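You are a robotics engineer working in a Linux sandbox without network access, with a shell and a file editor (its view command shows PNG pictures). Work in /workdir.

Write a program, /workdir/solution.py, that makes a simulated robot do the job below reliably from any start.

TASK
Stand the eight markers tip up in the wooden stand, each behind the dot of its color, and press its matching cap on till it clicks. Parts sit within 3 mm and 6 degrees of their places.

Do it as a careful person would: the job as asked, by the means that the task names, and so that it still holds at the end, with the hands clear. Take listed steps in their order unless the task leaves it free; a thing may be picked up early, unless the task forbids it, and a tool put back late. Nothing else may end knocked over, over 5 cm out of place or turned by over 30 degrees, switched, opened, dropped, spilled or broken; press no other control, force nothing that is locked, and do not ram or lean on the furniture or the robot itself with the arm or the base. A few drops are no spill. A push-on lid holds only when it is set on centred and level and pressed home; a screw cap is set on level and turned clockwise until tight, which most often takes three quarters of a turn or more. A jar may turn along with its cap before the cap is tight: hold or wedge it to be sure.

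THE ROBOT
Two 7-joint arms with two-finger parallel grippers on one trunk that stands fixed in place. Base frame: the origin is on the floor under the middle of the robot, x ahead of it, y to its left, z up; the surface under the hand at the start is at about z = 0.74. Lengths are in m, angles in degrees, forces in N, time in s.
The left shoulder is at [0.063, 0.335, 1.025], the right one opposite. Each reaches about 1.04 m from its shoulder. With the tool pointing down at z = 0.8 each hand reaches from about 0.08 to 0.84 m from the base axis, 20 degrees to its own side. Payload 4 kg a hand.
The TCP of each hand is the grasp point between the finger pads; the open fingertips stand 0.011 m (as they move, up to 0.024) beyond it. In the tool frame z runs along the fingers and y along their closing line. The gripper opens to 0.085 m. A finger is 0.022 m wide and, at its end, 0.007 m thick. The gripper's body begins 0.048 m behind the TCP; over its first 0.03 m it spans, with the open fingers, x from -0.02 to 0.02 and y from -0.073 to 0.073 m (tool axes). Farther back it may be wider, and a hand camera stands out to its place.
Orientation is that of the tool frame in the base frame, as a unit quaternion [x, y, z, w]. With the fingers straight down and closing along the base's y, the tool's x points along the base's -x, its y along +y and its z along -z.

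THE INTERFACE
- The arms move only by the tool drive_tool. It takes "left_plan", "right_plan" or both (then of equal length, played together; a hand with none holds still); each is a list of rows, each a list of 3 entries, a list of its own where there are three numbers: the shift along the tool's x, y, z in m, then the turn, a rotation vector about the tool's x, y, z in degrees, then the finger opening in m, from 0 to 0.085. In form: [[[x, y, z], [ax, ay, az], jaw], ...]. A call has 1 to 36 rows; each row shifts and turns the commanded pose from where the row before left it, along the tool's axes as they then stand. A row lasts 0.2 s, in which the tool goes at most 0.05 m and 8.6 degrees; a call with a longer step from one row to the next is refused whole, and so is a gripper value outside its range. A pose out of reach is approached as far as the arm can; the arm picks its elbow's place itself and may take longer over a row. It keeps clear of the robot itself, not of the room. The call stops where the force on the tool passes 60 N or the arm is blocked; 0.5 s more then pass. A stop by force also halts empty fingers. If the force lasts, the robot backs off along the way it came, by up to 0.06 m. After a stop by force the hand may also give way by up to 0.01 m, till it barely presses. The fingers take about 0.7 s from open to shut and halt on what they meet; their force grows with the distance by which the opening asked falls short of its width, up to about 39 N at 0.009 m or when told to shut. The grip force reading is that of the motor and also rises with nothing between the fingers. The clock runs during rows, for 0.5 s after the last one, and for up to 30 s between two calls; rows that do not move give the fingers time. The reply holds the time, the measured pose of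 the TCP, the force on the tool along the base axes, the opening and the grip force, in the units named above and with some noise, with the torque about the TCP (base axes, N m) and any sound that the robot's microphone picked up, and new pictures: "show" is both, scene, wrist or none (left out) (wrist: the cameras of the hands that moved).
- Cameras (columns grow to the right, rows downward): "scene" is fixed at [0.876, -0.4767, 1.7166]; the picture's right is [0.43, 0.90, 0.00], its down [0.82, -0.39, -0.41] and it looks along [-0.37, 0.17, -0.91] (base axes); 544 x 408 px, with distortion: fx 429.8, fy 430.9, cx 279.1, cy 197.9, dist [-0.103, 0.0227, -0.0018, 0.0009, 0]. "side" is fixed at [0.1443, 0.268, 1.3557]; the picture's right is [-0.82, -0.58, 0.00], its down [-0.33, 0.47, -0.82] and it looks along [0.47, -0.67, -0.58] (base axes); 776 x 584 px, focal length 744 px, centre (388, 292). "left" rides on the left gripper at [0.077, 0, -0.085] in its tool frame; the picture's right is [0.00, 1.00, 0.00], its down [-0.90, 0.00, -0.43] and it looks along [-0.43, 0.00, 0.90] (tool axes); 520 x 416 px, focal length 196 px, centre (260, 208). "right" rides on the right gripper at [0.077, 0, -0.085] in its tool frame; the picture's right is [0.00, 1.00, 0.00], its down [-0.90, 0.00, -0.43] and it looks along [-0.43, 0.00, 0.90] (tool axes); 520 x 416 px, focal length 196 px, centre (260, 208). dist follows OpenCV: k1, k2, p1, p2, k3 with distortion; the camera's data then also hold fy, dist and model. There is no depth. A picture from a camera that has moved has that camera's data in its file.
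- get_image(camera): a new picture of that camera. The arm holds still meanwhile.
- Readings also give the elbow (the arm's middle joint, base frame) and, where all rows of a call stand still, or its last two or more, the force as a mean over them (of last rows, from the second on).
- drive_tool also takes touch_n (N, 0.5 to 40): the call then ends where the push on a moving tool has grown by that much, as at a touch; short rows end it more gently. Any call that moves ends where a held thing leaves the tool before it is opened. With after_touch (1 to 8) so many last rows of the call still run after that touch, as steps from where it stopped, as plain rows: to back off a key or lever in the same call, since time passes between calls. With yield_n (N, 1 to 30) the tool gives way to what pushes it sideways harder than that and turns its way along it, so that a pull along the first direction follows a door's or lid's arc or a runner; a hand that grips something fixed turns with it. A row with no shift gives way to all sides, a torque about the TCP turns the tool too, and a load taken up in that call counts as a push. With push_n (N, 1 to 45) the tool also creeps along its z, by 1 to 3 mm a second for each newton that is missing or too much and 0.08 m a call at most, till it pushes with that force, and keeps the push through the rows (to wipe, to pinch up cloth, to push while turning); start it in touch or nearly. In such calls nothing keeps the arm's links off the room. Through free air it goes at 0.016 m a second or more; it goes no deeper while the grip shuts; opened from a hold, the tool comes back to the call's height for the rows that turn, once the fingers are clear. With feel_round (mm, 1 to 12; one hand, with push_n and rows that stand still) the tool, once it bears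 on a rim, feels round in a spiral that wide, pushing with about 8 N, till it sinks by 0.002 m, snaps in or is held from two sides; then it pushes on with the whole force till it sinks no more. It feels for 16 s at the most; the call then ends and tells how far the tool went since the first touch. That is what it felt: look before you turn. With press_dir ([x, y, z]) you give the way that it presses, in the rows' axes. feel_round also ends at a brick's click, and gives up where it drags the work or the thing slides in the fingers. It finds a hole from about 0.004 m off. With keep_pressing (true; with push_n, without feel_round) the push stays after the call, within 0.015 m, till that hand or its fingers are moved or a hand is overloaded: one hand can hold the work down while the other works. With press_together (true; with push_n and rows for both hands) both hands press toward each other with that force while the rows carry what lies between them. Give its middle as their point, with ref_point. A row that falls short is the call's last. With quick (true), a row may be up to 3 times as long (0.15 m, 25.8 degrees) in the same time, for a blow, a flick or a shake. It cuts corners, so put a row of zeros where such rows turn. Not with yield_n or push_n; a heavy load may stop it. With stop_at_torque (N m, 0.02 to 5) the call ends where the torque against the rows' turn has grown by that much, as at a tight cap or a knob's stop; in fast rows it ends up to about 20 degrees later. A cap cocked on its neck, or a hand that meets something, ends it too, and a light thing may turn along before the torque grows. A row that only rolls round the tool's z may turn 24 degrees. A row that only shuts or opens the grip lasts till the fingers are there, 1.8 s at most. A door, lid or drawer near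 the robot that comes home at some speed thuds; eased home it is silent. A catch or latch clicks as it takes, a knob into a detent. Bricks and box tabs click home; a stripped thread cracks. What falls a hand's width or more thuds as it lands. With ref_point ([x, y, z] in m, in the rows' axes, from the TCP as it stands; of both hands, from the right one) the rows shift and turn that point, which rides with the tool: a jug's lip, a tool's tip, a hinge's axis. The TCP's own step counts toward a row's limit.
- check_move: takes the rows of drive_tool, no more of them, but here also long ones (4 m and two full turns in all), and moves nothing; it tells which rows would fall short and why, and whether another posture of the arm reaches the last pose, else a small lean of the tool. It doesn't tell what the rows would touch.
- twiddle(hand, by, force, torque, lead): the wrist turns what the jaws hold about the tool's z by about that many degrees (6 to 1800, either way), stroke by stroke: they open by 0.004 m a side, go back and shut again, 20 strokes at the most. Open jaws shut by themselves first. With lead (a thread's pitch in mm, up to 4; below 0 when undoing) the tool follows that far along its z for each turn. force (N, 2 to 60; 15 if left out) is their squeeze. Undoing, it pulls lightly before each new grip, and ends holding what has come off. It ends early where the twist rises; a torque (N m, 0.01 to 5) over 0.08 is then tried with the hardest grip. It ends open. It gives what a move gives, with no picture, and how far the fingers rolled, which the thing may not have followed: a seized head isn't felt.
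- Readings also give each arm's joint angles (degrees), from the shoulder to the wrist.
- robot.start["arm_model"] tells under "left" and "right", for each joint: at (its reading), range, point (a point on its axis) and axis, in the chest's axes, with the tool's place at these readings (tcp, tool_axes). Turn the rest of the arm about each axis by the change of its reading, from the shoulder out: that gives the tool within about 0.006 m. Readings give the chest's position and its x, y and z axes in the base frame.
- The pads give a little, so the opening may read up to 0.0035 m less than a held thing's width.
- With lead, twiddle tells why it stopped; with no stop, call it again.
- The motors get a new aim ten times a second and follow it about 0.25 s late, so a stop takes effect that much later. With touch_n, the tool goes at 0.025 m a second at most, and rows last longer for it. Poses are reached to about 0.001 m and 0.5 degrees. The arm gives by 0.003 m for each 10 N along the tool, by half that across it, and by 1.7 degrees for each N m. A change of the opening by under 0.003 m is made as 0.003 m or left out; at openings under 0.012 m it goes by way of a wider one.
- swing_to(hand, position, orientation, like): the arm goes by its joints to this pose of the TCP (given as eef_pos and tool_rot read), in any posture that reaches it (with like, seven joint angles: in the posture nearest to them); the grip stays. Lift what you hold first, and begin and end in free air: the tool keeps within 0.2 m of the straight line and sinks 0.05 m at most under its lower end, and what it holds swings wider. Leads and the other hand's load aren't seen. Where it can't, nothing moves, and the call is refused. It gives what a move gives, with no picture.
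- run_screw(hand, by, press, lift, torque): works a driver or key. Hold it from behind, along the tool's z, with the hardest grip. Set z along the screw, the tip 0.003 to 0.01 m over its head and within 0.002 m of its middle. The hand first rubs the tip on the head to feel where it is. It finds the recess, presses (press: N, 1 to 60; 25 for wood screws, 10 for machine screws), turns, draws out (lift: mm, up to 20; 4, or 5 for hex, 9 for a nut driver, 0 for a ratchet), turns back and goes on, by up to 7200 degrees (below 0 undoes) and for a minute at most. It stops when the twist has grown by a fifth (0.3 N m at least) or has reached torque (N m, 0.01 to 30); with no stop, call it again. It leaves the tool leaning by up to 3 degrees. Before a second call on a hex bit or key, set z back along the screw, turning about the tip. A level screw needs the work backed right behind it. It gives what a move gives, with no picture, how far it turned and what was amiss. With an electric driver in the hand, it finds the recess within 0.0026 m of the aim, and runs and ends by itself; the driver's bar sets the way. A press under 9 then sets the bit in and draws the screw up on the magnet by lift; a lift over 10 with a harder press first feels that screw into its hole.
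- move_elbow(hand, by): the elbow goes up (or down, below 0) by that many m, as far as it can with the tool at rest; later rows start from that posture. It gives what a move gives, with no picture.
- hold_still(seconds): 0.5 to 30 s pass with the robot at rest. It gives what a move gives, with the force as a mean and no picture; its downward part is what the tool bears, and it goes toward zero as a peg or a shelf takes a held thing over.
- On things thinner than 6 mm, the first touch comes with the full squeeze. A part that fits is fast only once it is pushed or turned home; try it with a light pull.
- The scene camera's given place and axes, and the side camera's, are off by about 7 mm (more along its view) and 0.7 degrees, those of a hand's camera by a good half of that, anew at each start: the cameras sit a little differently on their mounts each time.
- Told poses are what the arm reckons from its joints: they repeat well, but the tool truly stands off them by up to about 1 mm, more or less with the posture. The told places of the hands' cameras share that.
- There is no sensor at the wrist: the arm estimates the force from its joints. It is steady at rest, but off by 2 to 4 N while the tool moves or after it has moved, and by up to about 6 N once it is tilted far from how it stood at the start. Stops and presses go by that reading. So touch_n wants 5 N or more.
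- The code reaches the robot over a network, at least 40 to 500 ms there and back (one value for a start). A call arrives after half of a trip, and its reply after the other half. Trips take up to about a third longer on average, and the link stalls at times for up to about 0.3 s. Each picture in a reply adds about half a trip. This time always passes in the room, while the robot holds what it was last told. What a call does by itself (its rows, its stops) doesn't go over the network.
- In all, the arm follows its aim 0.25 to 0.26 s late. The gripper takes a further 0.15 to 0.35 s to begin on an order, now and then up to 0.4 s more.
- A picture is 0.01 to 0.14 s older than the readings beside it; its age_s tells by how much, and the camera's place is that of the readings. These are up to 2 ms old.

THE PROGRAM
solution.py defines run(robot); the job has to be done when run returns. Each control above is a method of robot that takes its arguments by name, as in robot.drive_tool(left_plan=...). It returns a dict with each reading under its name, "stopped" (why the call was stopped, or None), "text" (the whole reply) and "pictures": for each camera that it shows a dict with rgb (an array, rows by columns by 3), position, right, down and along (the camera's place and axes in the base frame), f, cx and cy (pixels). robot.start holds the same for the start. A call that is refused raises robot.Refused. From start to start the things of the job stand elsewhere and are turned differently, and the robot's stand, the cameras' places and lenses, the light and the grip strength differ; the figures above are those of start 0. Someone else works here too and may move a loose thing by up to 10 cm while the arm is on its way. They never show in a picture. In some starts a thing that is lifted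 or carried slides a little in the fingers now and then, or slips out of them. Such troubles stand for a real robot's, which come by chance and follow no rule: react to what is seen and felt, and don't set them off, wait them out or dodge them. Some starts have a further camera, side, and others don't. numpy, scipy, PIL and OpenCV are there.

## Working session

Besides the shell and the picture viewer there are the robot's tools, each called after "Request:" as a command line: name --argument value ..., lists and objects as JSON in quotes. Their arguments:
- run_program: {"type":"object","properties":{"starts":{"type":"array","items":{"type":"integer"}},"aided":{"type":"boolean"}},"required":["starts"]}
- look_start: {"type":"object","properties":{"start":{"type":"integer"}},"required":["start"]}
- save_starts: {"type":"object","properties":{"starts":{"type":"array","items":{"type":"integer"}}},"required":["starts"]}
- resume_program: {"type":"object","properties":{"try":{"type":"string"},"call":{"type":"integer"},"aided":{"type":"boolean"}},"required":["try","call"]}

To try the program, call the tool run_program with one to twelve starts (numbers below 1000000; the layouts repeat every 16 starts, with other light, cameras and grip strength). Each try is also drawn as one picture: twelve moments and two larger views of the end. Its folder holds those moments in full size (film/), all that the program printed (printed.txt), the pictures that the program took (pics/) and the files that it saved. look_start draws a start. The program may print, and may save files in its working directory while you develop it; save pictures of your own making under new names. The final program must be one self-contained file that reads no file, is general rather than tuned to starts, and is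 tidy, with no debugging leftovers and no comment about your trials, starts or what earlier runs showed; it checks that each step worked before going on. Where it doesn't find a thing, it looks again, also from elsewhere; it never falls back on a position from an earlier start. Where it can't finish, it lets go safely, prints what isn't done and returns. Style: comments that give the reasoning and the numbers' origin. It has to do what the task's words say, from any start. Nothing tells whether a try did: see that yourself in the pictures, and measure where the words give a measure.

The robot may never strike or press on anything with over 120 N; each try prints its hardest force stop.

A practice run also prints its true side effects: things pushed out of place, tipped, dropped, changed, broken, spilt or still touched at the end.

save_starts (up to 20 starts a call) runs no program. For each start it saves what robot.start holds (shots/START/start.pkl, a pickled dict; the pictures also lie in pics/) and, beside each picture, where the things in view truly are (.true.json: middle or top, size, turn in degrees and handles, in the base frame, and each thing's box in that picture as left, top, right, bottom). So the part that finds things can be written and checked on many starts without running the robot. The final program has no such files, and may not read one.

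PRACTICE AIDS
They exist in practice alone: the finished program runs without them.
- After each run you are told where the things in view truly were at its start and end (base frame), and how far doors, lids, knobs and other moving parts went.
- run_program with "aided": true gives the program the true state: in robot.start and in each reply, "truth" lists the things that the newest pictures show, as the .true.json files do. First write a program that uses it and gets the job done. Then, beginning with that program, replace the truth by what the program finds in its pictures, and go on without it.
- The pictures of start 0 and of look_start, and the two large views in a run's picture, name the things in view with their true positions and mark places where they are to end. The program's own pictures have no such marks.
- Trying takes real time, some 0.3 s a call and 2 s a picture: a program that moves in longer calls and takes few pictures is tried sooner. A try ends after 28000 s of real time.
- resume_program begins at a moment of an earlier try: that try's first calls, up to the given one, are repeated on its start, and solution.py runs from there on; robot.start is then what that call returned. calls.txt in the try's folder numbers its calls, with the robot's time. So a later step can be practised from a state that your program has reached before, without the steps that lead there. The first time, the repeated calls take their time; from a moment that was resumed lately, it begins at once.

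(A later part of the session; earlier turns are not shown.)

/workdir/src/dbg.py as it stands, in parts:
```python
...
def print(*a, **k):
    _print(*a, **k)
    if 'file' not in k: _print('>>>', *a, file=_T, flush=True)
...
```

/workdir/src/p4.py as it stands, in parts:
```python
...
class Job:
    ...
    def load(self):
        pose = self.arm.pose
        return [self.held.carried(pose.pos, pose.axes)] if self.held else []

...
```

```bash
cd /workdir && cat src/p2.py src/p3.py
```

```text
# ---------------------------------------------------------------- the hand and what it may hit
SHOULDER = np.array([0.063, -0.335, 1.025])
WRIST = 0.31                            # from the TCP back to where the wrist's axes meet
WRIST_REACH = 0.285, 0.715              # its distance from the shoulder, short of the elbow's ends
OPEN = 32 * MM                          # to take a part: 7 mm to spare on either side
AJAR = 26 * MM                          # to let go of it between its neighbours
ROOMY, TIGHT = 7 * MM, 1.5 * MM         # the clearance that is sought, and the least accepted


@dataclass
class Pose:
    """A pose of the TCP. With all angles 0 the fingers point down and the camera is on the
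    robot's side. lean swings the fingertips toward the heading yaw, tilt to its left. yaw is
    never wrapped, so that the last joint is turned the way that it can go."""
    pos: np.ndarray
    yaw: float
    lean: float = 0.0
    tilt: float = 0.0

    @property
    def angles(self):
        return np.array([self.yaw, self.lean, self.tilt], float)

    @property
    def axes(self):
        return Rotation.from_euler('ZXY', [self.yaw, self.tilt, 180 - self.lean], degrees=True).as_matrix()

    def moved(self, shift):
        return replace(self, pos=self.pos + shift)

    def at_height(self, z):
        return self.moved((z - self.pos[2]) * UP)

    def placing(self, local, target):
        """The same bearing, with this point of the tool frame on the target."""
        return replace(self, pos=target - self.axes @ local)

    def toward(self, goal, step, turn=7.0):
        """The poses from here (left out) to the goal, at most step and turn apart."""
        change = goal.angles - self.angles
        count = int(max(np.linalg.norm(goal.pos - self.pos) / step, np.linalg.norm(change) / turn)) + 1
        return [Pose(self.pos + share * (goal.pos - self.pos), *(self.angles + share * change))
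                for share in np.arange(1, count + 1) / count]

    def reachable(self):
        wrist = self.pos - WRIST * self.axes[:, 2] - SHOULDER
        # The last joint reads about -155 + yaw - 0.8 * (the arm's heading), and ends at +-175.
        return (WRIST_REACH[0] < np.linalg.norm(wrist) < WRIST_REACH[1]
                and abs(self.yaw - 155 - 0.8 * heading_of(wrist)) < 160)


def block(low, high, step):
    lines = [np.linspace(a, b, 2 + int(abs(b - a) / step)) for a, b in zip(low, high)]
    return np.stack(np.meshgrid(*lines), axis=-1).reshape(-1, 3)


def drum(radius, start, end, step):
    ring = np.array([radius * level(a) for a in np.arange(0, 360, np.degrees(step / radius))])
    return np.vstack([ring + z * UP for z in np.linspace(start, end, 2 + int(abs(end - start) / step))])


@functools.lru_cache
def hand_points(opening):
    """Points on the two pads and on the rest of the hand, in the tool frame. The sizes (mm) are
    the given ones and, farther back, read from pictures of the hand."""
    inner, tip = opening / 2 / MM, finger_length(opening) / MM
    pad = np.vstack([block((-11, inner, tip - back), (11, inner + 7 + back / 6, tip - back), 6)
                     for back in np.linspace(0, 38, 7)])
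    depths = np.linspace(tip - 42, -100, 11)
    widths = np.interp(depths, [-100, -70, tip - 46, tip - 38], [45, 62 + inner / 4, inner + 30, inner + 13])
    links = np.vstack([block((-18, inner, z), (18, y, z), 12) for z, y in zip(depths, widths)])
    rest = np.vstack([links, links * [1, -1, 1], drum(38, -50, -260, 14), drum(55, -260, -360, 25),
                      block((-55, -20, -120), (-30, 20, -85), 12),     # the plug
                      block((65, -13, -115), (95, 13, -85), 10),       # the camera
                      block((30, -45, -168), (75, 45, -120), 16)])     # its mount
    return np.vstack([pad, pad * [1, -1, 1]]) * MM, rest * MM


class Room:
    """Everything that stands on the table, as rounded boxes and a map of low clutter.
    All of it is solid down to the table, so a hand that comes straight down is nowhere
    tighter than at its goal."""
    CLUTTER_HEIGHT = 26 * MM            # a rack with markers in it

    def __init__(self, table, things, sheets, clutter):
        self.table, self.clutter = table, clutter
        boxes = []
        for thing in things:
            across = np.cross(UP, thing.axis) if thing.lying else np.cross(thing.axis, Y)
            axes = np.array([thing.axis, unit(across), np.cross(thing.axis, unit(across))])
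            if thing.kind == 'stand':
                boxes.append((thing.pos - STAND_HEIGHT / 2 * UP, axes, np.r_[STAND_HALF, STAND_HEIGHT / 2], 0))
            else:
                boxes.append((thing.pos, axes, (HALF_LENGTH[thing.kind] - 6 * MM) * X, RADIUS[thing.kind]))
        for start, end in sheets:
            # A sheet is 0.3 m long and leans back by some 30 degrees; it's taken as steeper.
            along = unit(end - start)
            back = np.cross(UP, along)
            rise = np.sin(np.radians(25)) * back + np.cos(np.radians(25)) * UP
            behind = np.cross(rise, along)
            boxes.append(((start + end) / 2 + 0.15 * rise + 0.05 * behind, np.array([along, rise, behind]),
                          [np.linalg.norm(end - start) / 2, 0.15, 0.05], 0))
        self.boxes = boxes

    def distance(self, points):
        least = 1.0
        if self.clutter:
            above = np.maximum(points[:, 2] - self.table - self.CLUTTER_HEIGHT, 0)
            least = np.hypot(self.clutter(points), above).min()
        for centre, axes, half, rounding in self.boxes:
            beyond = np.abs((points - centre) @ axes.T) - half
            least = min(least, (np.linalg.norm(np.maximum(beyond, 0), axis=1)
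                                + np.minimum(beyond.max(1), 0)).min() - rounding)
        return least

    def clearance(self, pose, opening, held=None):
        """How near the hand and its load come to anything. The pads are known well and have to
        work close to the table; the rest of the hand is given 3 mm more."""
        pads, rest = (pose.pos + points @ pose.axes.T for points in hand_points(round(opening, 3)))
        if pads[:, 2].min() < self.table + 0.5 * MM:
            return -1.0
        least = min(self.distance(pads), self.distance(rest) - 3 * MM, rest[:, 2].min() - self.table - 3 * MM)
        if held:
            spine = held.carried(pose.pos, pose.axes).at(np.linspace(-1, 1, 12) * HALF_LENGTH[held.kind])
            least = min(least, self.distance(spine) - RADIUS[held.kind])
        return least


def lowest(pose, opening, held=None):
    """The height of the lowest point of the hand and its load."""
    points = list(hand_points(round(opening, 3)))
    if held:
        points.append(held.at(np.array([-1, 1]) * HALF_LENGTH[held.kind]) - RADIUS[held.kind] * pose.axes[2])
    return pose.pos[2] + (np.vstack(points) @ pose.axes[2]).min()


def lean_for(held, elevation):
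    """The lean that makes a held thing point so many degrees above the hand's heading."""
    return (elevation - np.degrees(np.arctan2(-held.axis[2], -held.axis[0])) + 180) % 360 - 180


def corner_point(lean, depth):
    """Where the axis of a lying thing crosses the pads (22 mm wide, ending 24 mm beyond the TCP)
    when their lowest corner is depth below it: the middle of that line."""
    x = 6.4 * MM * lean / 45
    drop = (11 * MM - abs(x)) * abs(np.sin(np.radians(lean)))
    return np.array([x, 0, 24 * MM - (depth - drop) / np.cos(np.radians(lean))])


def same_headings(heading):
    return [yaw for yaw in heading % 360 + np.array([-360, 0, 360]) if -70 < yaw < 370]


@dataclass
class Grip:
    """A way to take a thing, in its own terms, so that it can follow a corrected sighting."""
    yaw: float                          # for a lying thing: about its heading, or the opposite
    lean: float
    pad: np.ndarray                     # the point of the tool frame ...
    along: float                        # ... that comes to this place on the thing's axis
    cost: float

    def pose(self, thing):
        yaw = self.yaw
        if thing.lying:
            yaw += (heading_of(thing.axis) - yaw + 90) % 180 - 90
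        return Pose(thing.pos, yaw, self.lean).placing(self.pad, thing.at(self.along))


def grips_for(thing, may_turn):
    """All ways to take the thing. Those that let it be turned upright (if may_turn) cost least,
    then those with little lean. A unit of cost is worth about 10 degrees of lean."""
    depth = RADIUS[thing.kind] - 1.5 * MM       # the pads stay 1.5 mm off the table
    # A marker is held at its centre of mass. A cap is held near its closed end, so that its
    # mouth stands clear of the pads.
    along = -3 * MM if thing.kind == 'marker' else 6 * MM
    yaws = range(-30, 346, 15)
    if thing.lying:
        heading = heading_of(thing.axis)
        grips = [Grip(yaw, -45, corner_point(-45, depth), along, -6) for yaw in same_headings(heading) if may_turn]
        slides = (0, -8 * MM, 8 * MM) if thing.kind == 'marker' else (-along,)
        return grips + [Grip(yaw, lean, corner_point(lean, depth), along + slide, abs(lean) / 10 + abs(slide) * 50)
                        for yaw in same_headings(heading) + same_headings(heading + 180)
                        for lean in (0, 10, -10, 20, -20, 30, -30, 40, -40) for slide in slides]
    if thing.kind == 'marker':
        return [Grip(yaw, 45, corner_point(-45, depth), along, 0) for yaw in yaws]
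    # From above the pads cover the upper half of a cap.
    upper = 10 * MM * np.sign(thing.axis[2])
    grips = [Grip(yaw, lean, 14 * MM * UP, upper, abs(lean) / 10)
             for yaw in yaws for lean in (0, 10, -10, 20, -20, 30, -30)]
    if thing.axis[2] < 0:                       # mouth up: to be laid down first
        grips += [Grip(yaw, -45, corner_point(45, depth), -3 * MM, -6) for yaw in yaws]
    return grips


# ---------------------------------------------------------------- the arm
class Setback(Exception):
    """A step didn't go as planned. Looking again may mend it."""


class Arm:
    """The right arm. Each call starts from the measured pose, so errors don't add up."""
    GUARD = 8                           # a touch: above the 2 to 4 N of error in the force reading

    def __init__(self, robot):
        self.robot, self.reply = robot, robot.start
        self.jaw, self.yaw = 0.085, 0.0
        self.clicked = False

    @property
    def pose(self):
        pos, axes = tool_pose(self.reply)
        yaw, tilt, pitch = Rotation.from_matrix(axes).as_euler('ZXY', degrees=True)
        return Pose(pos, self.yaw + (yaw - self.yaw + 180) % 360 - 180, (360 - pitch) % 360 - 180, tilt)

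    @property
    def width(self):
        return self.reply['right_gripper_width']

    @property
    def holding(self):
        return self.jaw == 0 and 11 * MM < self.width < 22 * MM

    @property
    def push(self):
        return self.reply['right_contact_force'][2]

    def rows(self, path):
        return [[(a.axes.T @ (b.pos - a.pos)).tolist(),
                 Rotation.from_matrix(a.axes.T @ b.axes).as_rotvec(degrees=True).tolist(), self.jaw]
                for a, b in zip([self.pose] + path, path)]

    def drive(self, rows, **options):
        self.reply = self.robot.drive_tool(right_plan=rows, **options)
        heard = self.reply['text'].partition('heard')[2].partition('\n')[0]
        self.clicked |= 'snap' in heard or 'click' in heard

    def follow(self, path, **options):
        """Goes along the poses, one a row. Returns whether it got through without a stop."""
        rows = self.rows(path)
        for first in range(0, len(rows), 36):
            self.drive(rows[first:first + 36], **options)
            self.yaw = path[min(first + 35, len(path) - 1)].yaw
            if self.reply['stopped']:
                # Of the yaws along the way, that one was reached which matches the reading.
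                self.yaw = min(path[first:first + 36], key=lambda p: np.linalg.norm(p.axes - self.pose.axes)).yaw
                return False
        return True

    def is_at(self, goal, slack=4 * MM):
        pose = self.pose
        return np.linalg.norm(pose.pos - goal.pos) < slack and abs(pose.angles - goal.angles).max() < 500 * slack

    def can_follow(self, path):
        sparse = path[::-(len(path) // 30 + 1)][::-1]
        return 'fall short' not in self.robot.check_move(right_plan=self.rows(sparse))['text']

    def settle_at(self, goal):
        """Makes up for the millimetre by which a move misses its goal."""
        for _ in range(3):
            if self.is_at(goal, 0.6 * MM):
                break
            self.follow(self.pose.toward(goal, 10 * MM, 3))

    def shift(self, by, step=10 * MM):
        return self.follow(self.pose.toward(self.pose.moved(by), step))

    def lower_to(self, goal, gently=6 * MM):
        """Goes down to the goal, feeling for a touch; the last bit in small steps, since a stop
        takes a quarter of a second. Returns how far above the goal it ended."""
        near = goal.moved(gently * UP)
        path = self.pose.toward(near, 5 * MM) if self.pose.pos[2] > near.pos[2] else []
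        self.follow(path + (path[-1] if path else self.pose).toward(goal, 1.5 * MM), touch_n=self.GUARD)
        return self.pose.pos[2] - goal.pos[2]

    def set_jaw(self, opening):
        self.jaw = opening
        self.drive([[[0, 0, 0], [0, 0, 0], opening]])

    def snapshot(self):
        self.drive([[[0, 0, 0], [0, 0, 0], self.jaw]], show='wrist')
        return self.reply

    def park_left(self):
        """The left hand starts over the work. It waits out of the way, beside its shoulder."""
        pos, axes = tool_pose(self.reply, 'left')
        way = axes.T @ (np.array([0.33, 0.33, max(pos[2], 1.1)]) - pos)
        count = int(np.linalg.norm(way) / 0.04) + 1
        self.reply = self.robot.drive_tool(left_plan=[[(way / count).tolist(), [0, 0, 0], 0.085]] * count)


# ---------------------------------------------------------------- what is where
AREA = (0.15, -0.95), (0.98, 0.20)      # the part of the table that the right arm can look at
GOOD = 0.55                             # a true fit confirms 0.7 to 0.95 of its outline, a false one under 0.5
ON_TABLE = shifts(10 * MM * X, 10 * MM * Y)


def best_of(things):
    best = max(things, key=lambda thing: thing.quality, default=None)
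    return best if best and best.quality > GOOD else None


class Scene:
    """What the robot knows of the table. Parts go by the key (kind, colour)."""

    def __init__(self, palette):
        self.palette = palette
        self.table = TABLE_Z
        self.stand = None
        self.slots = {}                 # colour: its place along the stand, as the dots tell
        self.loose = {}                 # key: the part as it was last seen
        self.placed = set()             # keys of the parts that are in their places
        self.sheets = []
        self.chart = self.to_clutter = self.to_anything = None

    def seat(self, kind, colour, stand=None):
        """The part as it will be in its place."""
        rise = HALF_LENGTH['marker'] - HOLE_DEPTH + (CAP_SEAT if kind == 'cap' else 0)
        return Thing(kind, colour, (stand or self.stand).at(HOLE_ROW, self.slots[colour]) + rise * UP, UP)

    def standing(self, but=None):
        return [self.seat(*key) for key in self.placed if key[1] != but]

    def room(self, but=None, more=()):
        """The obstacles, without the part that the hand is meant to touch."""
        things = [self.seat(*key) for key in self.placed if key != but]
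        things += [thing for key, thing in self.loose.items() if key != but]
        # The map can't tell a rack from the parts on it; those are taken from its level top.
        raised = but in self.loose and self.loose[but].lying and self.loose[but].pos[2] > self.table + 14 * MM
        clutter = None if raised or not self.chart else lambda points: self.chart.read(self.to_clutter, points)
        return Room(self.table, things + list(more) + [self.stand] * bool(self.stand), self.sheets, clutter)

    # -- the stand
    def fit_stand(self, stand, views, covers, **options):
        freedoms = ON_TABLE + turns(3 * UP) + shifts((1 if self.slots else 8) * MM * UP)
        if self.slots:
            stand = replace(stand, pos=np.r_[stand.pos[:2], self.table + STAND_HEIGHT])
        covers = covers + [self.seat(*key, stand) for key in self.placed]
        stand = fit(stand, views, self.palette, freedoms, covers, **options)
        if self.slots:      # the rows look alike when shifted by a place; the dots' colours don't
            match = [self.dot_likeness(stand, slot, views, covers)[colour] for colour, slot in self.slots.items()]
            if not np.isnan(match).all() and np.nanmean(match) < 0.3:
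                return replace(stand, quality=0.0)
        return stand

    def dot_likeness(self, stand, slot, views, covers=()):
        points = stand.at(DOT_ROW, slot) + 3 * MM * np.array([0 * X, X, Y, -X, -Y])
        pixels = np.vstack([view.sample(view.project(points)[None])[0][view.shows(points, view.clear(covers))]
                            for view in views])
        return {colour: self.palette.like(pixels, colour).mean() if len(pixels) else np.nan for colour in PAINTS}

    def find_stand(self, views, covers=()):
        """Looks where the stand was, and then everywhere. Returns it, or None."""
        covers = list(covers)
        stand = self.stand and best_of([self.fit_stand(self.stand, views, covers)])
        if not stand:
            chart = Chart(views, self.palette, self.table + STAND_HEIGHT, AREA, covers, 3 if self.slots else 14)
            stand = best_of([self.fit_stand(guess, views, covers) for guess in chart.stands()])
        return stand

    def read_dots(self, views):
        likeness = [list(self.dot_likeness(self.stand, slot, views).values()) for slot in SLOTS]
        places, colours = linear_sum_assignment(np.nan_to_num(likeness), maximize=True)
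        self.slots = {list(PAINTS)[c]: SLOTS[p] for p, c in zip(places, colours)}

    # -- markers and caps
    def fit_loose(self, thing, views, covers):
        if not thing.lying:
            # A single picture can't tell a standing thing's height from its distance.
            freedoms = ON_TABLE + shifts(10 * MM * UP) * (thing.kind == 'marker')
        elif thing.kind == 'cap':
            freedoms = ON_TABLE + turns(30 * UP)
        else:
            freedoms = ON_TABLE + shifts(10 * MM * UP) + turns(10 * UP, 2 * np.cross(UP, thing.axis))
        thing = fit(thing, views, self.palette, freedoms, covers)
        rest = self.table + RADIUS[thing.kind]
        if thing.kind == 'marker' and thing.lying and thing.pos[2] < rest + 4 * MM:
            # It lies on the bare table, whose height is known better than a picture can tell.
            flat = replace(thing, pos=np.r_[thing.pos[:2], rest], axis=level(heading_of(thing.axis)))
            return best_of([fit(flat, views, self.palette, ON_TABLE + turns(5 * UP), covers, reach=4)]) or thing
        return thing

    def cap_guesses(self, colour, pos, floor):
        lying = np.r_[pos[:2], floor + RADIUS['cap']]
        guesses = [Thing('cap', colour, lying, level(heading)) for heading in range(0, 180, 45)]
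        if floor == self.table and not self.on_stand(pos):      # from above, a dot looks like a cap
            guesses.append(Thing('cap', colour, np.r_[pos[:2], floor + HALF_LENGTH['cap']], UP))
        return guesses

    def on_stand(self, pos):
        offset = pos - self.stand.pos
        return all(np.abs([offset @ self.stand.axis, offset @ np.cross(UP, self.stand.axis)]) < STAND_HALF)

    def guesses(self, key, chart):
        """Batches of poses to try for a part: the usual ones, then those it may have fallen into."""
        kind, colour = key
        if kind == 'cap':
            spots = chart.cap_spots(colour)
            yield [guess for pos in spots for guess in self.cap_guesses(colour, pos, self.table)]
            yield [guess for pos in spots for height in (8 * MM, 20 * MM, STAND_HEIGHT)
                   for guess in self.cap_guesses(colour, pos, self.table + height)]
        else:
            yield chart.markers(colour)
            yield [replace(self.seat(kind, other), colour=colour) for other in self.slots
                   if (kind, other) not in self.placed]

    def find(self, key, views, covers=(), chart=None):
        """Looks where the part was, and then everywhere. Returns it, or None."""
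        covers = list(covers) + self.standing()
        last = self.loose.get(key)
        if last:
            again = [last] + (self.cap_guesses(key[1], last.pos, self.table) if key[0] == 'cap' else [])
            fits = [self.fit_loose(guess, views, covers) for guess in again]
            found = fits[0] if fits[0].quality > 0.7 else best_of(fits)
            if found and (key[0] == 'cap' or found.quality > min(0.65, last.quality - 0.1)):
                return found
        chart = chart or Chart(views, self.palette, self.table + 18 * MM, AREA, covers)
        for batch in self.guesses(key, chart):
            found = best_of([self.fit_loose(guess, views, covers) for guess in batch])
            if found:
                return found
        return None

    def end_brightness(self, cap, view):
        """The middle of the end that faces the camera, over the cap's side next to it.
        The bore is far darker than a closed end."""
        way = np.sign((view.origin - cap.pos) @ cap.axis)
        front = unit(np.cross(cap.axis, np.cross(view.origin - cap.pos, cap.axis)) + 1e-9)
        side = np.cross(cap.axis, front)
        face = cap.at(way * HALF_LENGTH['cap']) + 1.5 * MM * np.array([0 * X, front, -front, side, -side])
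        wall = cap.at(way * np.linspace(0, 14, 5) * MM) + 8 * MM * front
        face, wall = (view.sample(view.project(points)[None]).max(-1).mean() for points in (face, wall))
        return face / wall

    def is_seated(self, key, views):
        """Whether the pictures show the part upright in its place, within 3 mm."""
        seat = self.seat(*key)
        freedoms = shifts(0.7 * MM * X, 0.7 * MM * Y, 8 * MM * UP) + turns(1.5 * X, 1.5 * Y)
        seen = fit(seat, views, self.palette, freedoms, self.standing(but=key[1]))
        return seen.quality > 0.4 and np.linalg.norm(seen.pos - seat.pos) < 3 * MM

    def read_table(self, views, covers, wanted):
        """Takes stock: the easels, the clutter, the bare table and the wanted parts."""
        chart = Chart(views, self.palette, self.table + 18 * MM, AREA, covers + self.standing())
        for key in wanted:
            found = self.find(key, views, covers, chart)
            self.loose.pop(key, None)
            if found:
                self.loose[key] = found
        flat = Chart(views, self.palette, self.table, AREA, covers + self.standing())
        self.sheets = flat.sheets() or self.sheets
        taken = chart.like('table', 2 * MM) < 0.4
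        self.chart, self.to_anything = chart, chart.distances(taken)
        # Clutter is what is wider than any part (30 mm), apart from the stand.
        wide = cv2.morphologyEx(np.uint8(taken & chart.seen), cv2.MORPH_OPEN, np.ones((15, 15), np.uint8)) > 0
        offset = (chart.points - self.stand.pos) @ np.transpose([self.stand.axis, np.cross(UP, self.stand.axis)])
        wide &= (np.abs(offset) > STAND_HALF + 12 * MM).any(-1)
        for start, end in self.sheets:
            wide &= (chart.points - start) @ np.cross(UP, unit(end - start)) < -15 * MM
        self.to_clutter = chart.distances(wide)
```

```bash
cd /workdir && cat src/p4.py
```

```text
# ---------------------------------------------------------------- the job
CAMERA = np.array([0.077, 0, -0.085])   # its place in the tool frame
SURVEYS = (0.55, 0.40, 0.66)            # the x of the lines along which the table is looked over
HOVER = 55 * MM                         # over a grip: the part is in full view between the fingers
ENTRY = 27 * MM                         # how far a marker goes into its hole, and a cap over the tip
MOST_LEAN = {'marker': 60, 'cap': 36}   # of the hand, when it sets a part in its place


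class Missing(Exception):
    """Something wasn't found, from any of the places to look from."""


class Job:
    def __init__(self, robot):
        self.robot, self.arm = robot, Arm(robot)
        self.scene = Scene(None)
        self.mount = np.zeros(6)
        self.held = None                # the part in the fingers, in the tool frame
        self.oriented = set()           # lying caps whose mouth end is known
        self.clicked = set()            # caps that were heard to click
        self.setbacks = 0               # in the present step
        self.dice = np.random.default_rng(0)

    # -- getting about
    def overhead(self, pose):
        """The pose, raised so that hand and load pass over all that may stand on the table:
        caps (38 mm) or, later, capped markers (139 mm)."""
        floor = self.scene.table + (152 if self.scene.placed else 55) * MM
        return pose.moved(max(0, floor - lowest(pose, OPEN, self.held)) * UP)

    def route(self, goal):
        """Up, across as low as is safe, and down."""
        start, room = self.arm.pose, self.scene.room()
        across = [start] + start.toward(goal, 25 * MM, 12)
        z = max(start.pos[2], goal.pos[2])
        if np.linalg.norm((goal.pos - start.pos)[:2]) > 0.08:   # things may have been moved meanwhile
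            z = max(z, *(self.overhead(pose).pos[2] for pose in across))
        if np.linalg.norm((goal.pos - start.pos)[:2]) > 5 * MM or abs(goal.angles - start.angles).max() > 5:
            while z < 1.15 and any(room.clearance(p.at_height(z), OPEN, self.held) < 10 * MM for p in across):
                z += 15 * MM
        up, over = start.at_height(z), goal.at_height(z)
        # A still row at each corner keeps the arm, which lags, from cutting it.
        return start.toward(up, 25 * MM) + [up] + up.toward(over, 40 * MM) + [over] + over.toward(goal, 25 * MM)

    def go(self, goal):
        for _ in range(2):
            through = self.arm.follow(self.route(goal))
            self.check_hold()
            if not through:
                raise Setback(self.arm.reply['stopped'])
            if self.arm.is_at(goal):
                return
        raise Setback('the arm fell short')

    def check_hold(self):
        if self.held and not self.arm.holding:
            lost, self.held = self.held, None
            self.arm.jaw = OPEN
            raise Setback(f'the {lost.colour} {lost.kind} slipped out')

    def rank(self, options, room, opening):
        """options: (cost, poses, choice). Returns the best few that are within reach and clear, with
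        a charge for each millimetre of clearance they lack. Setbacks shuffle the costs a bit."""
        options = [(cost + self.dice.random() * max(0, self.setbacks - 1), *rest) for cost, *rest in options]
        ranked = []
        for cost, poses, choice in sorted(options, key=lambda option: option[0]):
            if len(ranked) >= 4 and cost >= ranked[3][0]:
                break
            if all(pose.reachable() and self.overhead(pose).reachable() for pose in poses):
                gap = min(room.clearance(pose, opening) for pose in poses)
                if gap >= TIGHT:
                    ranked.append((cost + max(0, ROOMY - gap) / MM, poses, choice))
                    ranked.sort(key=lambda option: option[0])
        return ranked

    def choose(self, options, room, opening=OPEN):
        """The best choice whose first pose the arm says it can go to."""
        for _, poses, choice in self.rank(options, room, opening):
            if self.arm.can_follow(self.route(poses[0])):
                return choice
        raise Setback('no room for the hand')

    def hovers(self, goal, low):
        """The heights over the goal to look from: from afar, first from above everything."""
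        high = self.overhead(goal).pos[2] - goal.pos[2]
        far = np.linalg.norm((goal.pos - self.arm.pose.pos)[:2]) > 0.08
        return [high, low] if far and high > low + 20 * MM else [low]

    # -- looking
    def load(self):
        pose = self.arm.pose
        return [self.held.carried(pose.pos, pose.axes)] if self.held else []

    def picture(self):
        view = View(self.arm.snapshot(), self.mount)
        self.check_hold()
        return view

    def picture_of(self, target, yaw, lean, off, distance):
        """Takes a picture with the target so many degrees off the fingers' direction."""
        room = self.scene.room()
        ray = np.array([-np.sin(np.radians(off)), 0, np.cos(np.radians(off))])
        for extra in np.arange(0, 0.2, 0.01):
            pose = Pose(target, yaw, lean).placing(CAMERA + (distance + extra) * ray, target)
            if room.clearance(pose, OPEN) > 15 * MM and lowest(pose, OPEN) > self.scene.table + 45 * MM:
                break
        self.go(pose)
        return self.picture()

    def look(self):
        """Takes a picture and, if it shows the stand well, makes sure that this is still there."""
        view, scene = self.picture(), self.scene
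        if self.held:
            self.check_grip(view)
        points = outline(scene.stand, view.origin)[0]
        rays = view.origin - points
        well_seen = (unit(rays)[:, 2] > 0.35) & (np.linalg.norm(rays, axis=1) < 0.33)
        if np.mean(well_seen & view.shows(points, view.clear(self.load() + scene.standing()))) > 0.2:
            last, found = scene.stand, scene.find_stand([view], self.load())
            if not found:
                self.survey_until(lambda: True)
                raise Setback('the stand was out of sight')
            scene.stand = found
            if np.linalg.norm(found.at(0, SLOTS) - last.at(0, SLOTS), axis=1).max() > 6 * MM:
                raise Setback('the stand has moved')
        return view

    def check_grip(self, view):
        """Measures how the part sits in the fingers. It can only slide and turn between the pads."""
        x, y, z = view.tool[1].T
        freedoms = shifts(3 * MM * x, 0.7 * MM * y, 3 * MM * z) + turns(4 * y)
        seen = fit(self.held.carried(*view.tool), [view], self.scene.palette, freedoms, reach=16)
        if seen.quality > 0.3:
            self.held = seen.seen_from(*view.tool)

    def sweep(self, x):
        """Pictures of the table with the camera's wide side along x; they overlap by a marker's length."""
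        ys = sorted(np.linspace(-0.70, 0.04, 5), reverse=self.arm.pose.pos[1] > SHOULDER[1])
        views = []
        for y in ys:
            pose = Pose(np.array([x, y, 1.0]), 90)
            while not pose.reachable():
                pose = pose.moved(10 * MM * unit(np.array([0.5, SHOULDER[1], 1.0]) - pose.pos))
            self.go(pose)
            views.append(self.picture())
        return views

    def wanted(self):
        keys = [(kind, colour) for kind in ('marker', 'cap') for colour in PAINTS]
        return [key for key in keys if key not in self.scene.placed
                and not (self.held and key == (self.held.kind, self.held.colour))]

    def survey_until(self, satisfied):
        """Looks the table over, if need be from several lines."""
        scene = self.scene
        for x in SURVEYS:
            views = self.sweep(x)
            stand = scene.find_stand(views, self.load())
            if stand:
                scene.stand = stand
                scene.read_table(views, self.load(), self.wanted())
                self.oriented.clear()
                if satisfied():
                    return
        raise Missing('it is nowhere to be seen' if stand else 'the stand is nowhere to be seen')

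    def whereabouts(self, key):
        if key not in self.scene.loose:
            self.survey_until(lambda: key in self.scene.loose)
        return self.scene.loose[key]

    def confirm(self, key):
        """Sights a loose part afresh. If it isn't as it was, the plan has to be made anew."""
        view, scene = self.look(), self.scene
        last, seen = scene.loose[key], scene.find(key, [view])
        if not seen:
            del scene.loose[key]
            raise Setback('it is gone')
        if seen.kind == 'cap' and seen.lying:
            seen.axis = seen.axis * (1 if seen.axis @ last.axis >= 0 else -1)
        elif seen.kind == 'cap':
            seen.axis = UP * (1 if scene.end_brightness(seen, view) > 0.7 else -1)
        scene.loose[key] = seen
        if np.linalg.norm(seen.pos - last.pos) > 8 * MM or angle_between(seen.axis, last.axis) > 12:
            if np.linalg.norm(seen.pos - last.pos) > 30 * MM or angle_between(seen.axis, last.axis) > 40:
                self.oriented.discard(key)
            raise Setback('it is not as it was')
        return seen

    def prepare(self):
        """Finds the stand, learns from it how the camera sits on the hand, and takes stock."""
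        scene = self.scene
        self.arm.park_left()
        self.arm.jaw = OPEN
        for x in SURVEYS * 2:
            views = self.sweep(x)
            scene.palette = scene.palette or Palette([view.rgb for view in views])
            scene.stand = scene.find_stand(views)
            if not scene.stand:
                continue
            scene.sheets = Chart(views, scene.palette, scene.table, AREA, margin=14).sheets()
            # The camera's error turns with the hand and the stand doesn't, which tells them apart.
            close = [self.picture_of(scene.stand.pos + dy * Y, yaw, lean, 15, 0.16) for yaw, lean, dy in
                     ((180, -10, 0), (90, -25, 0), (90, 0, 0), (45, 35, 0), (0, 0, -0.06), (0, 0, 0.05))]
            mount, stand = np.zeros(6), scene.stand
            for reach in (16, 4):
                stand = scene.fit_stand(stand, close, [], reach=reach, mount=mount)
            if all(scene.fit_stand(stand, [view], [], reach=2).quality > 0.7 for view in close):
                self.mount, scene.stand, scene.table = mount, stand, stand.pos[2] - STAND_HEIGHT
                scene.read_dots(close)
                for view in views:
                    view.remount(mount)
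                scene.read_table(views, [], self.wanted())
                return
        raise Missing('the stand is nowhere to be seen')

    # -- taking and putting down
    def grip_options(self, thing):
        may_turn = thing.kind == 'marker' or ('cap', thing.colour) in self.oriented
        options = []
        for grip in grips_for(thing, may_turn):
            pose = grip.pose(thing)
            poses = [pose, replace(pose.moved(0.08 * UP), lean=45)] if grip.lean == -45 else [pose]
            options.append((grip.cost + (abs(pose.yaw - self.arm.yaw) + abs(pose.yaw - 90)) / 200, poses, grip))
        return options

    def find_mouth(self, key):
        """Looks at both ends of a lying cap from 40 degrees; the darker one is the mouth."""
        scene, ends = self.scene, []
        cap = scene.loose[key]
        yaw = heading_of(cap.axis) % 180
        for lean, off in ((20, 20), (-35, -5)):
            view = self.picture_of(cap.pos, yaw, lean, off, 0.2)
            seen = scene.find(key, [view])
            if not seen or np.linalg.norm(seen.pos - cap.pos) > 15 * MM or not seen.lying:
                del scene.loose[key]
                raise Setback('it is not as it was')
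            ends.append(scene.end_brightness(seen, view))
        closed_end = level(yaw) * (1 if ends[1] > ends[0] else -1)
        scene.loose[key] = replace(seen, axis=seen.axis * np.sign(seen.axis @ closed_end))
        self.oriented.add(key)

    def take(self, key):
        scene, arm = self.scene, self.arm
        thing, room = self.whereabouts(key), scene.room(but=key)
        if thing.kind == 'cap' and thing.lying and key not in self.oriented and room.distance(thing.pos[None]) > 0.06:
            self.find_mouth(key)
            thing = scene.loose[key]
        grip = self.choose(self.grip_options(thing), room)
        for height in self.hovers(grip.pose(thing), HOVER):
            self.go(grip.pose(thing).moved(height * UP))
            thing = self.confirm(key)
        goal = grip.pose(thing)
        arm.settle_at(goal.moved(30 * MM * UP))
        if arm.lower_to(goal) > 3 * MM:
            raise Setback('the hand touched something')
        arm.set_jaw(0)
        del scene.loose[key]
        if not arm.holding:
            arm.set_jaw(OPEN)
            raise Setback('the fingers shut on nothing')
        held = thing.seen_from(arm.pose.pos, arm.pose.axes)
        self.held = replace(held, pos=held.pos * [1, 0, 1], axis=unit(held.axis * [1, 0, 1]))   # the pads centre it
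        arm.shift(30 * MM * UP)
        self.check_hold()

    def resting(self, spot, yaw, elevation):
        """The pose that sets the held part on the table, pointing this way."""
        held = self.held
        height = RADIUS[held.kind] if elevation % 180 == 0 else HALF_LENGTH[held.kind]
        pose = Pose(spot, yaw, lean_for(held, elevation)).placing(held.pos, np.r_[spot[:2], self.scene.table + height])
        return pose.moved(max(0, self.scene.table + 1 * MM - lowest(pose, OPEN)) * UP)

    def put_down(self):
        """Sets the held part on bare table between the robot and the stand: a cap on its mouth if
        the hand can lean that far, anything else lying along y, where the hand has room to turn it."""
        scene, arm, held = self.scene, self.arm, self.held
        elevations = ([90] if held.kind == 'cap' else []) + [0, 180, -90, 90]
        elevation = next(e for e in elevations if abs(lean_for(held, e)) <= 55)
        parking = elevation == 90
        home = np.array([scene.stand.pos[0] - 0.17, -0.62 if parking else -0.40, scene.table])
        room, options = scene.room(), []
        for spot in block((0.30, -0.74, scene.table), (0.52, -0.10, scene.table), 20 * MM)[::2]:
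            bare = min(scene.chart.read(scene.to_anything, spot), room.distance(spot[None]))
            if bare < (45 if parking else 70) * MM:
                continue
            cost = 20 * np.linalg.norm(spot - home) + 50 * max(0, (0.07 if parking else 0.11) - bare)
            for yaw in (0, 45, 90, 135) if parking else (90 + elevation % 360 // 180 * 180,):
                poses = [self.resting(spot, yaw, elevation)]
                if not parking:         # and the poses that will turn it
                    poses += [Pose(spot, 90, lean).placing(corner_point(-45, 0), spot + 25 * MM * UP) for lean in (-45, 45)]
                options.append((cost + abs(yaw - arm.yaw) / 200, poses, (spot, yaw, elevation)))
        plan = self.choose(options, room)
        self.go(self.resting(*plan).moved(HOVER * UP))
        self.look()
        goal = self.resting(*plan)
        arm.settle_at(goal.moved(15 * MM * UP))
        gap = arm.lower_to(goal.moved(-1 * MM * UP))
        self.check_hold()
        if gap > 7 * MM:
            raise Setback('something is in the way')
        scene.loose[held.kind, held.colour], = self.load()
        self.release(OPEN)

    def release(self, opening):
        self.arm.set_jaw(opening)
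        self.held = None
        self.arm.shift(HOVER * UP)
        self.arm.jaw = OPEN

    # -- setting parts in their places
    def seating(self, yaw):
        """The pose that has the held part upright in its place."""
        held = self.held
        return Pose(held.pos, yaw, lean_for(held, 90)).placing(held.pos, self.scene.seat(held.kind, held.colour).pos)

    def lower_into_seat(self):
        scene, arm, held = self.scene, self.arm, self.held
        # At 60 degrees a leaning hand is over the holes that are still empty, and sees them well.
        options = [(abs(yaw - 60) / 60, [self.seating(yaw)], yaw) for yaw in range(-30, 346, 15)]
        yaw = self.choose(options, scene.room(but=('marker', held.colour)), AJAR)
        for height in self.hovers(self.seating(yaw), ENTRY + 10 * MM):
            self.go(self.seating(yaw).moved(height * UP))
            self.look()
        # The camera is least sure of distances, so a part that doesn't enter is tried nearer and farther.
        for forward, left in (0, 0), (1.5, 0), (-1.5, 0), (0, 1.5), (0, -1.5):
            goal = self.seating(yaw).moved((forward * level(yaw) + left * level(yaw + 90)) * MM)
            arm.settle_at(goal.moved((ENTRY + 5 * MM) * UP))
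            gap = arm.lower_to(goal.moved(-1.5 * MM * UP), gently=8 * MM)
            self.check_hold()
            if gap < 7 * MM:
                return
            arm.shift((ENTRY + 8 * MM - gap) * UP)
            self.look()
        raise Setback('it does not go in')

    def press(self, most):
        """Pushes down till the cap clicks, the force is reached or the fingers slide on it.
        The arm gives 0.3 mm for each newton, so a step adds about 8 N."""
        arm = self.arm
        for _ in range(int(most / 8) + 2):
            if arm.clicked or arm.push > most:
                break
            arm.shift(-2.5 * MM * UP, 1.3 * MM)
        arm.shift(max(arm.push, 0) * 0.3 * MM * UP)

    def press_with_fingertips(self, colour):
        """For a cap that takes more force than the grip passes on."""
        scene, arm = self.scene, self.arm
        top = scene.seat('cap', colour).at(HALF_LENGTH['cap'])
        goal = Pose(top, 90).placing(finger_length(0) * UP, top)
        self.go(goal.moved(HOVER * UP))
        self.look()
        goal = goal.placing(finger_length(0) * UP, scene.seat('cap', colour).at(HALF_LENGTH['cap']))
        arm.set_jaw(0)
        arm.settle_at(goal.moved(15 * MM * UP))
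        arm.clicked = False
        if arm.lower_to(goal.moved(-2 * MM * UP)) < 12 * MM:
            self.press(48)
        arm.shift(HOVER * UP)
        arm.jaw = OPEN
        if arm.clicked:
            self.clicked.add(colour)

    def set_in_place(self, key):
        scene, arm = self.scene, self.arm
        arm.clicked = False
        self.lower_into_seat()
        if key[0] == 'cap':
            self.press(30)
            if arm.clicked:
                self.clicked.add(key[1])
        self.release(AJAR)
        scene.placed.add(key)
        if not scene.is_seated(key, [self.look()]):
            self.inspect()

    def inspect(self):
        """Looks at the stand from the front and believes only what it sees there."""
        scene = self.scene
        views = []
        for dy in (-0.07, 0.07):
            self.picture_of(scene.stand.pos + dy * Y + 0.06 * UP, 0, 15, 17, 0.22)
            views.append(self.look())
        scene.placed = {key for key in scene.placed if scene.is_seated(key, views)}

    # -- the steps
    def boxed_in(self, cap):
        """Whether the markers, once they stand, will leave the hand too little room at this cap."""
        scene = self.scene
        room = scene.room(but=('cap', cap.colour), more=[scene.seat('marker', colour) for colour in PAINTS])
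        ranked = self.rank([(grip.cost, [grip.pose(cap)], grip) for grip in grips_for(cap, False)], room, OPEN)
        return not ranked or ranked[0][0] > 2.1

    def ready_cap(self, key):
        """One move toward having the cap on its mouth, where it can be taken later. True when so."""
        if not self.held:
            cap = self.whereabouts(key)
            if cap.axis[2] > 0.9 and not self.boxed_in(cap):
                return True
            self.take(key)
        self.put_down()
        return False

    def place(self, key):
        """One move toward having the part in its place. True when it is there."""
        if key in self.scene.placed:
            if key[0] == 'marker' or key[1] in self.clicked:
                return True
            self.press_with_fingertips(key[1])
        elif not self.held:
            self.take(key)
        elif abs(lean_for(self.held, 90)) <= MOST_LEAN[key[0]]:
            self.set_in_place(key)
        else:
            self.put_down()
        return False

    def recover(self):
        """Gets the hand out of whatever it met. If trouble repeats, the table is looked over."""
        arm = self.arm
        arm.follow(arm.pose.toward(arm.pose.moved(max(0, self.scene.table + 0.06 - lowest(arm.pose, OPEN, self.held)) * UP), 10 * MM))
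        if self.setbacks % 3 == 0:
            self.survey_until(lambda: True)

    def see_through(self, step, key):
        self.setbacks, troubled = 0, False
        for _ in range(24):
            try:
                if troubled:
                    troubled = False
                    self.recover()
                if step(key):
                    return
            except (Setback, self.robot.Refused) as setback:
                print(f'{key[1]} {key[0]}: {setback}')
                self.setbacks, troubled = self.setbacks + 1, True
                if self.setbacks > 8:
                    break
            except Missing as missing:
                print(f'{key[1]} {key[0]}: {missing}')
                break
        self.let_go()

    def let_go(self):
        """Frees the hand: properly if it can be, else just above the table."""
        for _ in range(3):
            try:
                if self.held:
                    self.put_down()
                return
            except (Setback, Missing, self.robot.Refused):
                self.setbacks += 1

    def undone(self):
        left = [f'the {colour} {kind} is not in its place' for kind, colour in self.wanted()]
        return left + [f'the {colour} cap was not heard to click' for kind, colour in self.scene.placed
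                       if kind == 'cap' and colour not in self.clicked]

    def work(self):
        scene = self.scene
        self.prepare()
        # Caps that lie, or stand too near the holes, are best seen to while the stand is empty.
        for colour in PAINTS:
            self.see_through(self.ready_cap, ('cap', colour))
        for _ in range(3):
            # From left to right: the leaning hand needs the room over the empty holes on its right.
            colours = sorted(PAINTS, key=lambda colour: -scene.seat('marker', colour).pos[1])
            for colour in colours:
                self.see_through(self.place, ('marker', colour))
            for colour in colours:
                if ('marker', colour) in scene.placed:
                    self.see_through(self.place, ('cap', colour))
            self.see_through(lambda _: self.inspect() or True, ('stand', 'wooden'))
            if not self.undone():
                break


def run(robot):
    job = Job(robot)
    try:
        job.work()
    except (Setback, Missing, robot.Refused) as trouble:
        print(f'Giving up: {trouble}')
    job.let_go()
    job.arm.shift(max(0, 1.05 - job.arm.pose.pos[2]) * UP, 25 * MM)
    print('Not done: ' + '; '.join(job.undone()) if job.undone() else 'All eight markers stand, with their caps on.')
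```

```bash
cd /workdir && cat src/dbg.py
```

```text
# ======================= development tail (never in the final file)
import pickle, time, traceback
np.set_printoptions(precision=4, suppress=True, linewidth=220)
_T = open('trace.txt', 'w'); _LOG = []; _J = [None]; _N = [0, 0]
def _t(*a): print(*a, file=_T, flush=True)
def _f(x):
    if isinstance(x, Thing): return f'<{x.colour} {x.kind} {np.round(x.pos*1e3,1)} {np.round(x.axis,3)} q{x.quality:.2f}>'
    if isinstance(x, Pose): return f'P({np.round(x.pos*1e3,1)} {np.round(x.angles,1)})'
    if isinstance(x, Grip): return f'G({x.yaw:.0f},{x.lean},{x.along*1e3:.0f})'
    if isinstance(x, (list, tuple)): return '[' + ','.join(_f(y) for y in x[:4]) + ']'
    if isinstance(x, (View, Room, Chart)): return type(x).__name__ + str(getattr(x, 'n', ''))
    if isinstance(x, float): return f'{x:.4f}'
    return str(x)[:70]
class _Proxy:
    def __init__(s, r): s.r = r; s.start = r.start; s.Refused = r.Refused; s.truth = {t['name']: t for t in r.start.get('truth', [])}
    def __getattr__(s, name):
        def call(**kw):
            r = getattr(s.r, name)(**kw); _N[0] += 1
            for t in r.get('truth', []) or []: s.truth[t['name']] = t
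            e = {k: v for k, v in r.items() if k != 'pictures'}
            e['pictures'] = {c: {**p, 'rgb': cv2.imencode('.png', p['rgb'])[1]} for c, p in (r.get('pictures') or {}).items()}
            _LOG.append((name, kw, e))
            heard = [l for l in r['text'].split('\n') if 'heard' in l]
            if name == 'check_move':
                if 'fall short' in r['text']: _t('      CHECK', r['text'][:200])
            elif r.get('stopped') or heard or kw.get('touch_n') or abs(np.array(r['right_contact_force'])).max() > 6:
                _t(f'      #{_N[0]} t{r["time_s"]}', r['right_eef_pos'], 'F', r['right_contact_force'], 'w', r['right_gripper_width'], (r.get('stopped') or '')[:90], *heard)
            return r
        return call
def _wrap(cls, name, after=None, args=True):
    fn = getattr(cls, name)
    def w(self, *a, **k):
        if after is None: _t(f'{name} #{_N[0]}', *[_f(x) for x in a]); return fn(self, *a, **k)
        r = fn(self, *a, **k); _t(f'   {name}', *([_f(x) for x in a] if args else []), '->', _f(r), after(self, r, *a)); return r
    setattr(cls, name, w)
def _err(thing):
    if not thing: return ''
    t = _J[0].robot.truth.get({'marker': f'{thing.colour} marker', 'cap': f'{thing.colour} marker cap', 'stand': 'marker stand'}[thing.kind])
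    return '' if not t else f'err {np.round((thing.pos - t["centre"] - (thing.kind == "stand") * .016 * UP) * 1e3, 1)} tilt {t["tilt"]}'
_vi = View.__init__
def _vinit(self, *a): _vi(self, *a); _N[1] += 1; self.n = _N[1]
View.__init__ = _vinit
for _n in 'take put_down set_in_place inspect press_with_fingertips find_mouth recover survey_until let_go'.split(): _wrap(Job, _n)
_wrap(Job, 'go', lambda j, r, g: f'J{np.round(j.arm.reply["right_joint angles"]).astype(int).tolist()} t{j.arm.reply["time_s"]}')
_wrap(Job, 'choose', lambda j, r, *a: '', False)
_wrap(Job, 'boxed_in', lambda *a: '')
_cg = Job.check_grip
def _check_grip(self, view):
    b = self.held; _cg(self, view); _t('   grip', _f(view), _f(b), '->', _f(self.held) if self.held is not b else 'KEPT', _err(self.load()[0]))
Job.check_grip = _check_grip
_wrap(Scene, 'find', lambda s, r, *a: _err(r) + ' ' + _f(a[1]) + _f(a[0]), False)
_wrap(Scene, 'find_stand', lambda s, r, *a: _err(r) + ' ' + _f(a[0]), False)
_wrap(Scene, 'is_seated', lambda *a: _f(_LAST[0]))
_wrap(Scene, 'end_brightness', lambda *a: '', False)
_wrap(Scene, 'read_table', lambda s, *a: f'{s.sheets} table {s.table} mount {_J[0].mount} {list(s.slots)}', False)
_wrap(Arm, 'lower_to', lambda *a: '')
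_fit = fit; _LAST = [None]
def fit(*a, **k): _LAST[0] = _fit(*a, **k); return _LAST[0]
_ji = Job.__init__
def _jinit(self, r): _ji(self, r); _J[0] = self
Job.__init__ = _jinit
_print = print
def print(*a, **k):
    _print(*a, **k)
    if 'file' not in k: _print('>>>', *a, file=_T, flush=True)
_run = run
def run(robot):
    t0 = time.time()
    try: _run(_Proxy(robot))
    except Exception: print(traceback.format_exc()[-1500:])
    finally:
        pickle.dump(_LOG, open('log.pkl', 'wb')); print('calls', _N, 'real', round(time.time() - t0), 'cpu', round(time.process_time()))
```

```bash
cd /workdir && grep -n -E "^>>>|^set_in_place|^inspect|is_seated|heard|^take|^put_down|^survey" runs/005_start0/trace.txt | cut -c1-200 | head -150
```

```text
30:take #23 [cap,red]
37:put_down #32
44:take #40 [cap,red]
59:put_down #54
66:take #63 [cap,red]
73:put_down #72
84:take #81 [cap,purple]
90:put_down #90
97:take #99 [cap,purple]
111:put_down #110
120:take #119 [marker,red]
127:put_down #128
141:>>> red marker: no room for the hand
143:put_down #142
157:>>> red marker: no room for the hand
159:put_down #156
173:>>> red marker: no room for the hand
175:survey_until #170 <function Job.recover.<locals>.<lambda> at 0x7fc2bfda14e0>
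198:put_down #180
203:>>> red marker: no room for the hand
205:put_down #185
211:>>> red marker: no room for the hand
213:put_down #191
218:>>> red marker: no room for the hand
220:survey_until #196 <function Job.recover.<locals>.<lambda> at 0x7fc2bfda14e0>
243:put_down #206
252:>>> red marker: no room for the hand
254:put_down #215
264:take #228 [marker,red]
271:set_in_place #237 [marker,red]
282:   is_seated [marker,red] [View41] -> True <red marker [ 588.  -248.6  806.8] [0.004 0.01  1.   ] q0.47>
283:take #249 [marker,orange]
293:put_down #259
300:take #266 [marker,orange]
307:set_in_place #274 [marker,orange]
318:   is_seated [marker,orange] [View48] -> True <orange marker [ 589.4 -285.   806.1] [0.003 0.001 1.   ] q0.42>
319:take #286 [marker,yellow]
320:survey_until #286 <function Job.whereabouts.<locals>.<lambda> at 0x7fc2af5dff60>
349:put_down #307
363:>>> yellow marker: no room for the hand
365:put_down #321
379:>>> yellow marker: no room for the hand
381:put_down #335
394:>>> yellow marker: no room for the hand
396:survey_until #348 <function Job.recover.<locals>.<lambda> at 0x7fc2af5dff60>
417:put_down #358
422:>>> yellow marker: no room for the hand
424:put_down #363
429:>>> yellow marker: no room for the hand
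431:put_down #368
436:>>> yellow marker: no room for the hand
438:survey_until #373 <function Job.recover.<locals>.<lambda> at 0x7fc2af5dff60>
459:put_down #383
466:>>> yellow marker: no room for the hand
468:put_down #390
477:take #401 [marker,yellow]
484:set_in_place #408 [marker,yellow]
495:   is_seated [marker,yellow] [View70] -> True <yellow marker [ 589.5 -320.6  806.3] [0.003 0.007 1.   ] q0.44>
496:take #420 [marker,green]
504:put_down #429
517:>>> green marker: no room for the hand
519:put_down #442
532:>>> green marker: no room for the hand
534:put_down #455
548:>>> green marker: no room for the hand
550:survey_until #469 <function Job.recover.<locals>.<lambda> at 0x7fc2af5dff60>
570:put_down #479
586:>>> green marker: no room for the hand
588:put_down #495
601:>>> green marker: no room for the hand
603:put_down #508
618:>>> green marker: no room for the hand
620:survey_until #523 <function Job.recover.<locals>.<lambda> at 0x7fc2af5dff60>
640:put_down #533
649:>>> green marker: no room for the hand
651:put_down #542
661:>>> green marker: no room for the hand
663:put_down #552
671:>>> green marker: no room for the hand
673:put_down #559
681:put_down #566
690:put_down #574
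697:put_down #580
712:>>> blue marker: no room for the hand
714:put_down #595
729:>>> blue marker: no room for the hand
731:put_down #610
747:>>> blue marker: no room for the hand
749:survey_until #626 <function Job.recover.<locals>.<lambda> at 0x7fc2af5dff60>
769:put_down #636
782:>>> blue marker: no room for the hand
784:put_down #649
798:>>> blue marker: no room for the hand
800:put_down #663
808:>>> blue marker: no room for the hand
810:survey_until #671 <function Job.recover.<locals>.<lambda> at 0x7fc2af5dff60>
830:put_down #681
839:>>> blue marker: no room for the hand
841:put_down #690
853:>>> blue marker: no room for the hand
855:put_down #702
865:>>> blue marker: no room for the hand
867:put_down #711
873:put_down #716
880:put_down #722
888:put_down #729
903:>>> purple marker: no room for the hand
905:put_down #744
920:>>> purple marker: no room for the hand
922:put_down #759
936:>>> purple marker: no room for the hand
938:survey_until #773 <function Job.recover.<locals>.<lambda> at 0x7fc2af5dff60>
958:put_down #783
964:>>> purple marker: no room for the hand
966:put_down #789
972:>>> purple marker: no room for the hand
974:put_down #795
979:>>> purple marker: no room for the hand
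981:survey_until #800 <function Job.recover.<locals>.<lambda> at 0x7fc2af5dff60>
1001:put_down #810
1006:>>> purple marker: no room for the hand
1008:put_down #815
1013:>>> purple marker: no room for the hand
1015:put_down #820
1020:>>> purple marker: no room for the hand
1022:put_down #824
1027:put_down #828
1032:put_down #832
1038:put_down #837
1043:>>> brown marker: no room for the hand
1045:put_down #842
1050:>>> brown marker: no room for the hand
1052:put_down #847
1057:>>> brown marker: no room for the hand
1059:survey_until #852 <function Job.recover.<locals>.<lambda> at 0x7fc2af5dff60>
1079:put_down #862
1085:>>> brown marker: no room for the hand
1087:put_down #868
1092:>>> brown marker: no room for the hand
1094:put_down #873
1099:>>> brown marker: no room for the hand
1101:survey_until #878 <function Job.recover.<locals>.<lambda> at 0x7fc2af5dff60>
1121:put_down #888
1131:>>> brown marker: no room for the hand
1133:put_down #898
1143:>>> brown marker: no room for the hand
1145:put_down #908
1154:>>> brown marker: no room for the hand
1156:put_down #916
1163:put_down #922
```

```bash
cd /workdir && python3 -c "
import pickle,pprint
s=pickle.load(open('shots/0/start.pkl','rb'))
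pprint.pprint(s['arm_model']['right'],width=160,compact=True)
print([k for k in s])
"; ls runs runs/005_start0 | head -40
```

```text
{'at': [27.55, 19.05, 56.77, 85.25, -15.92, 84.21, -150.63],
 'axis': [[0.0, 0.0, 1.0], [-0.4626, 0.8866, 0.0], [-0.2893, -0.151, -0.9452], [0.4475, 0.8516, -0.273], [-0.8672, 0.4878, 0.0999], [0.4903, 0.8716, -0.0001],
          [-0.0008, 0.0006, 1.0]],
 'point': [[0.06, -0.33, -0.1284], [0.0625, -0.3348, 0.0], [0.1263, -0.3087, 0.1989], [0.19, -0.2715, 0.396], [0.3736, -0.3677, 0.3734],
           [0.4656, -0.4192, 0.3628], [0.4658, -0.4192, 0.1954]],
 'range': [[-175.0, 175.0], [-126.0, 126.0], [-175.0, 175.0], [2.0, 145.0], [-175.0, 175.0], [-117.0, 117.0], [-175.0, 175.0]],
 'slides': [False, False, False, False, False, False, False],
 'tcp': [0.4659, -0.4193, 0.0533],
 'tool_axes': [[-1.0, -0.0003, -0.0008], [-0.0003, 1.0, -0.0006], [0.0008, -0.0006, -1.0]]}
['stopped', 'text', 'time_s', 'left_eef_pos', 'left_tool_rot', 'left_contact_force', 'left_moment', 'left_gripper_width', 'left_grasp_force', 'left_joint angles', 'left_elbow', 'right_eef_pos', 'right_tool_rot', 'right_contact_force', 'right_moment', 'right_gripper_width', 'right_grasp_force', 'right_joint angles', 'right_elbow', 'chest position', 'chest axes', 'pictures', 'arm_model']
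runs:
002_start0
003_start0
004_start0
004_start1
004_start10
004_start11
004_start2
004_start3
004_start4
004_start5
004_start6
004_start7
004_start8
004_start9
005_start0

runs/005_start0:
calls.txt
film
film.png
log.pkl
pics
printed.txt
solution.py
trace.txt
```

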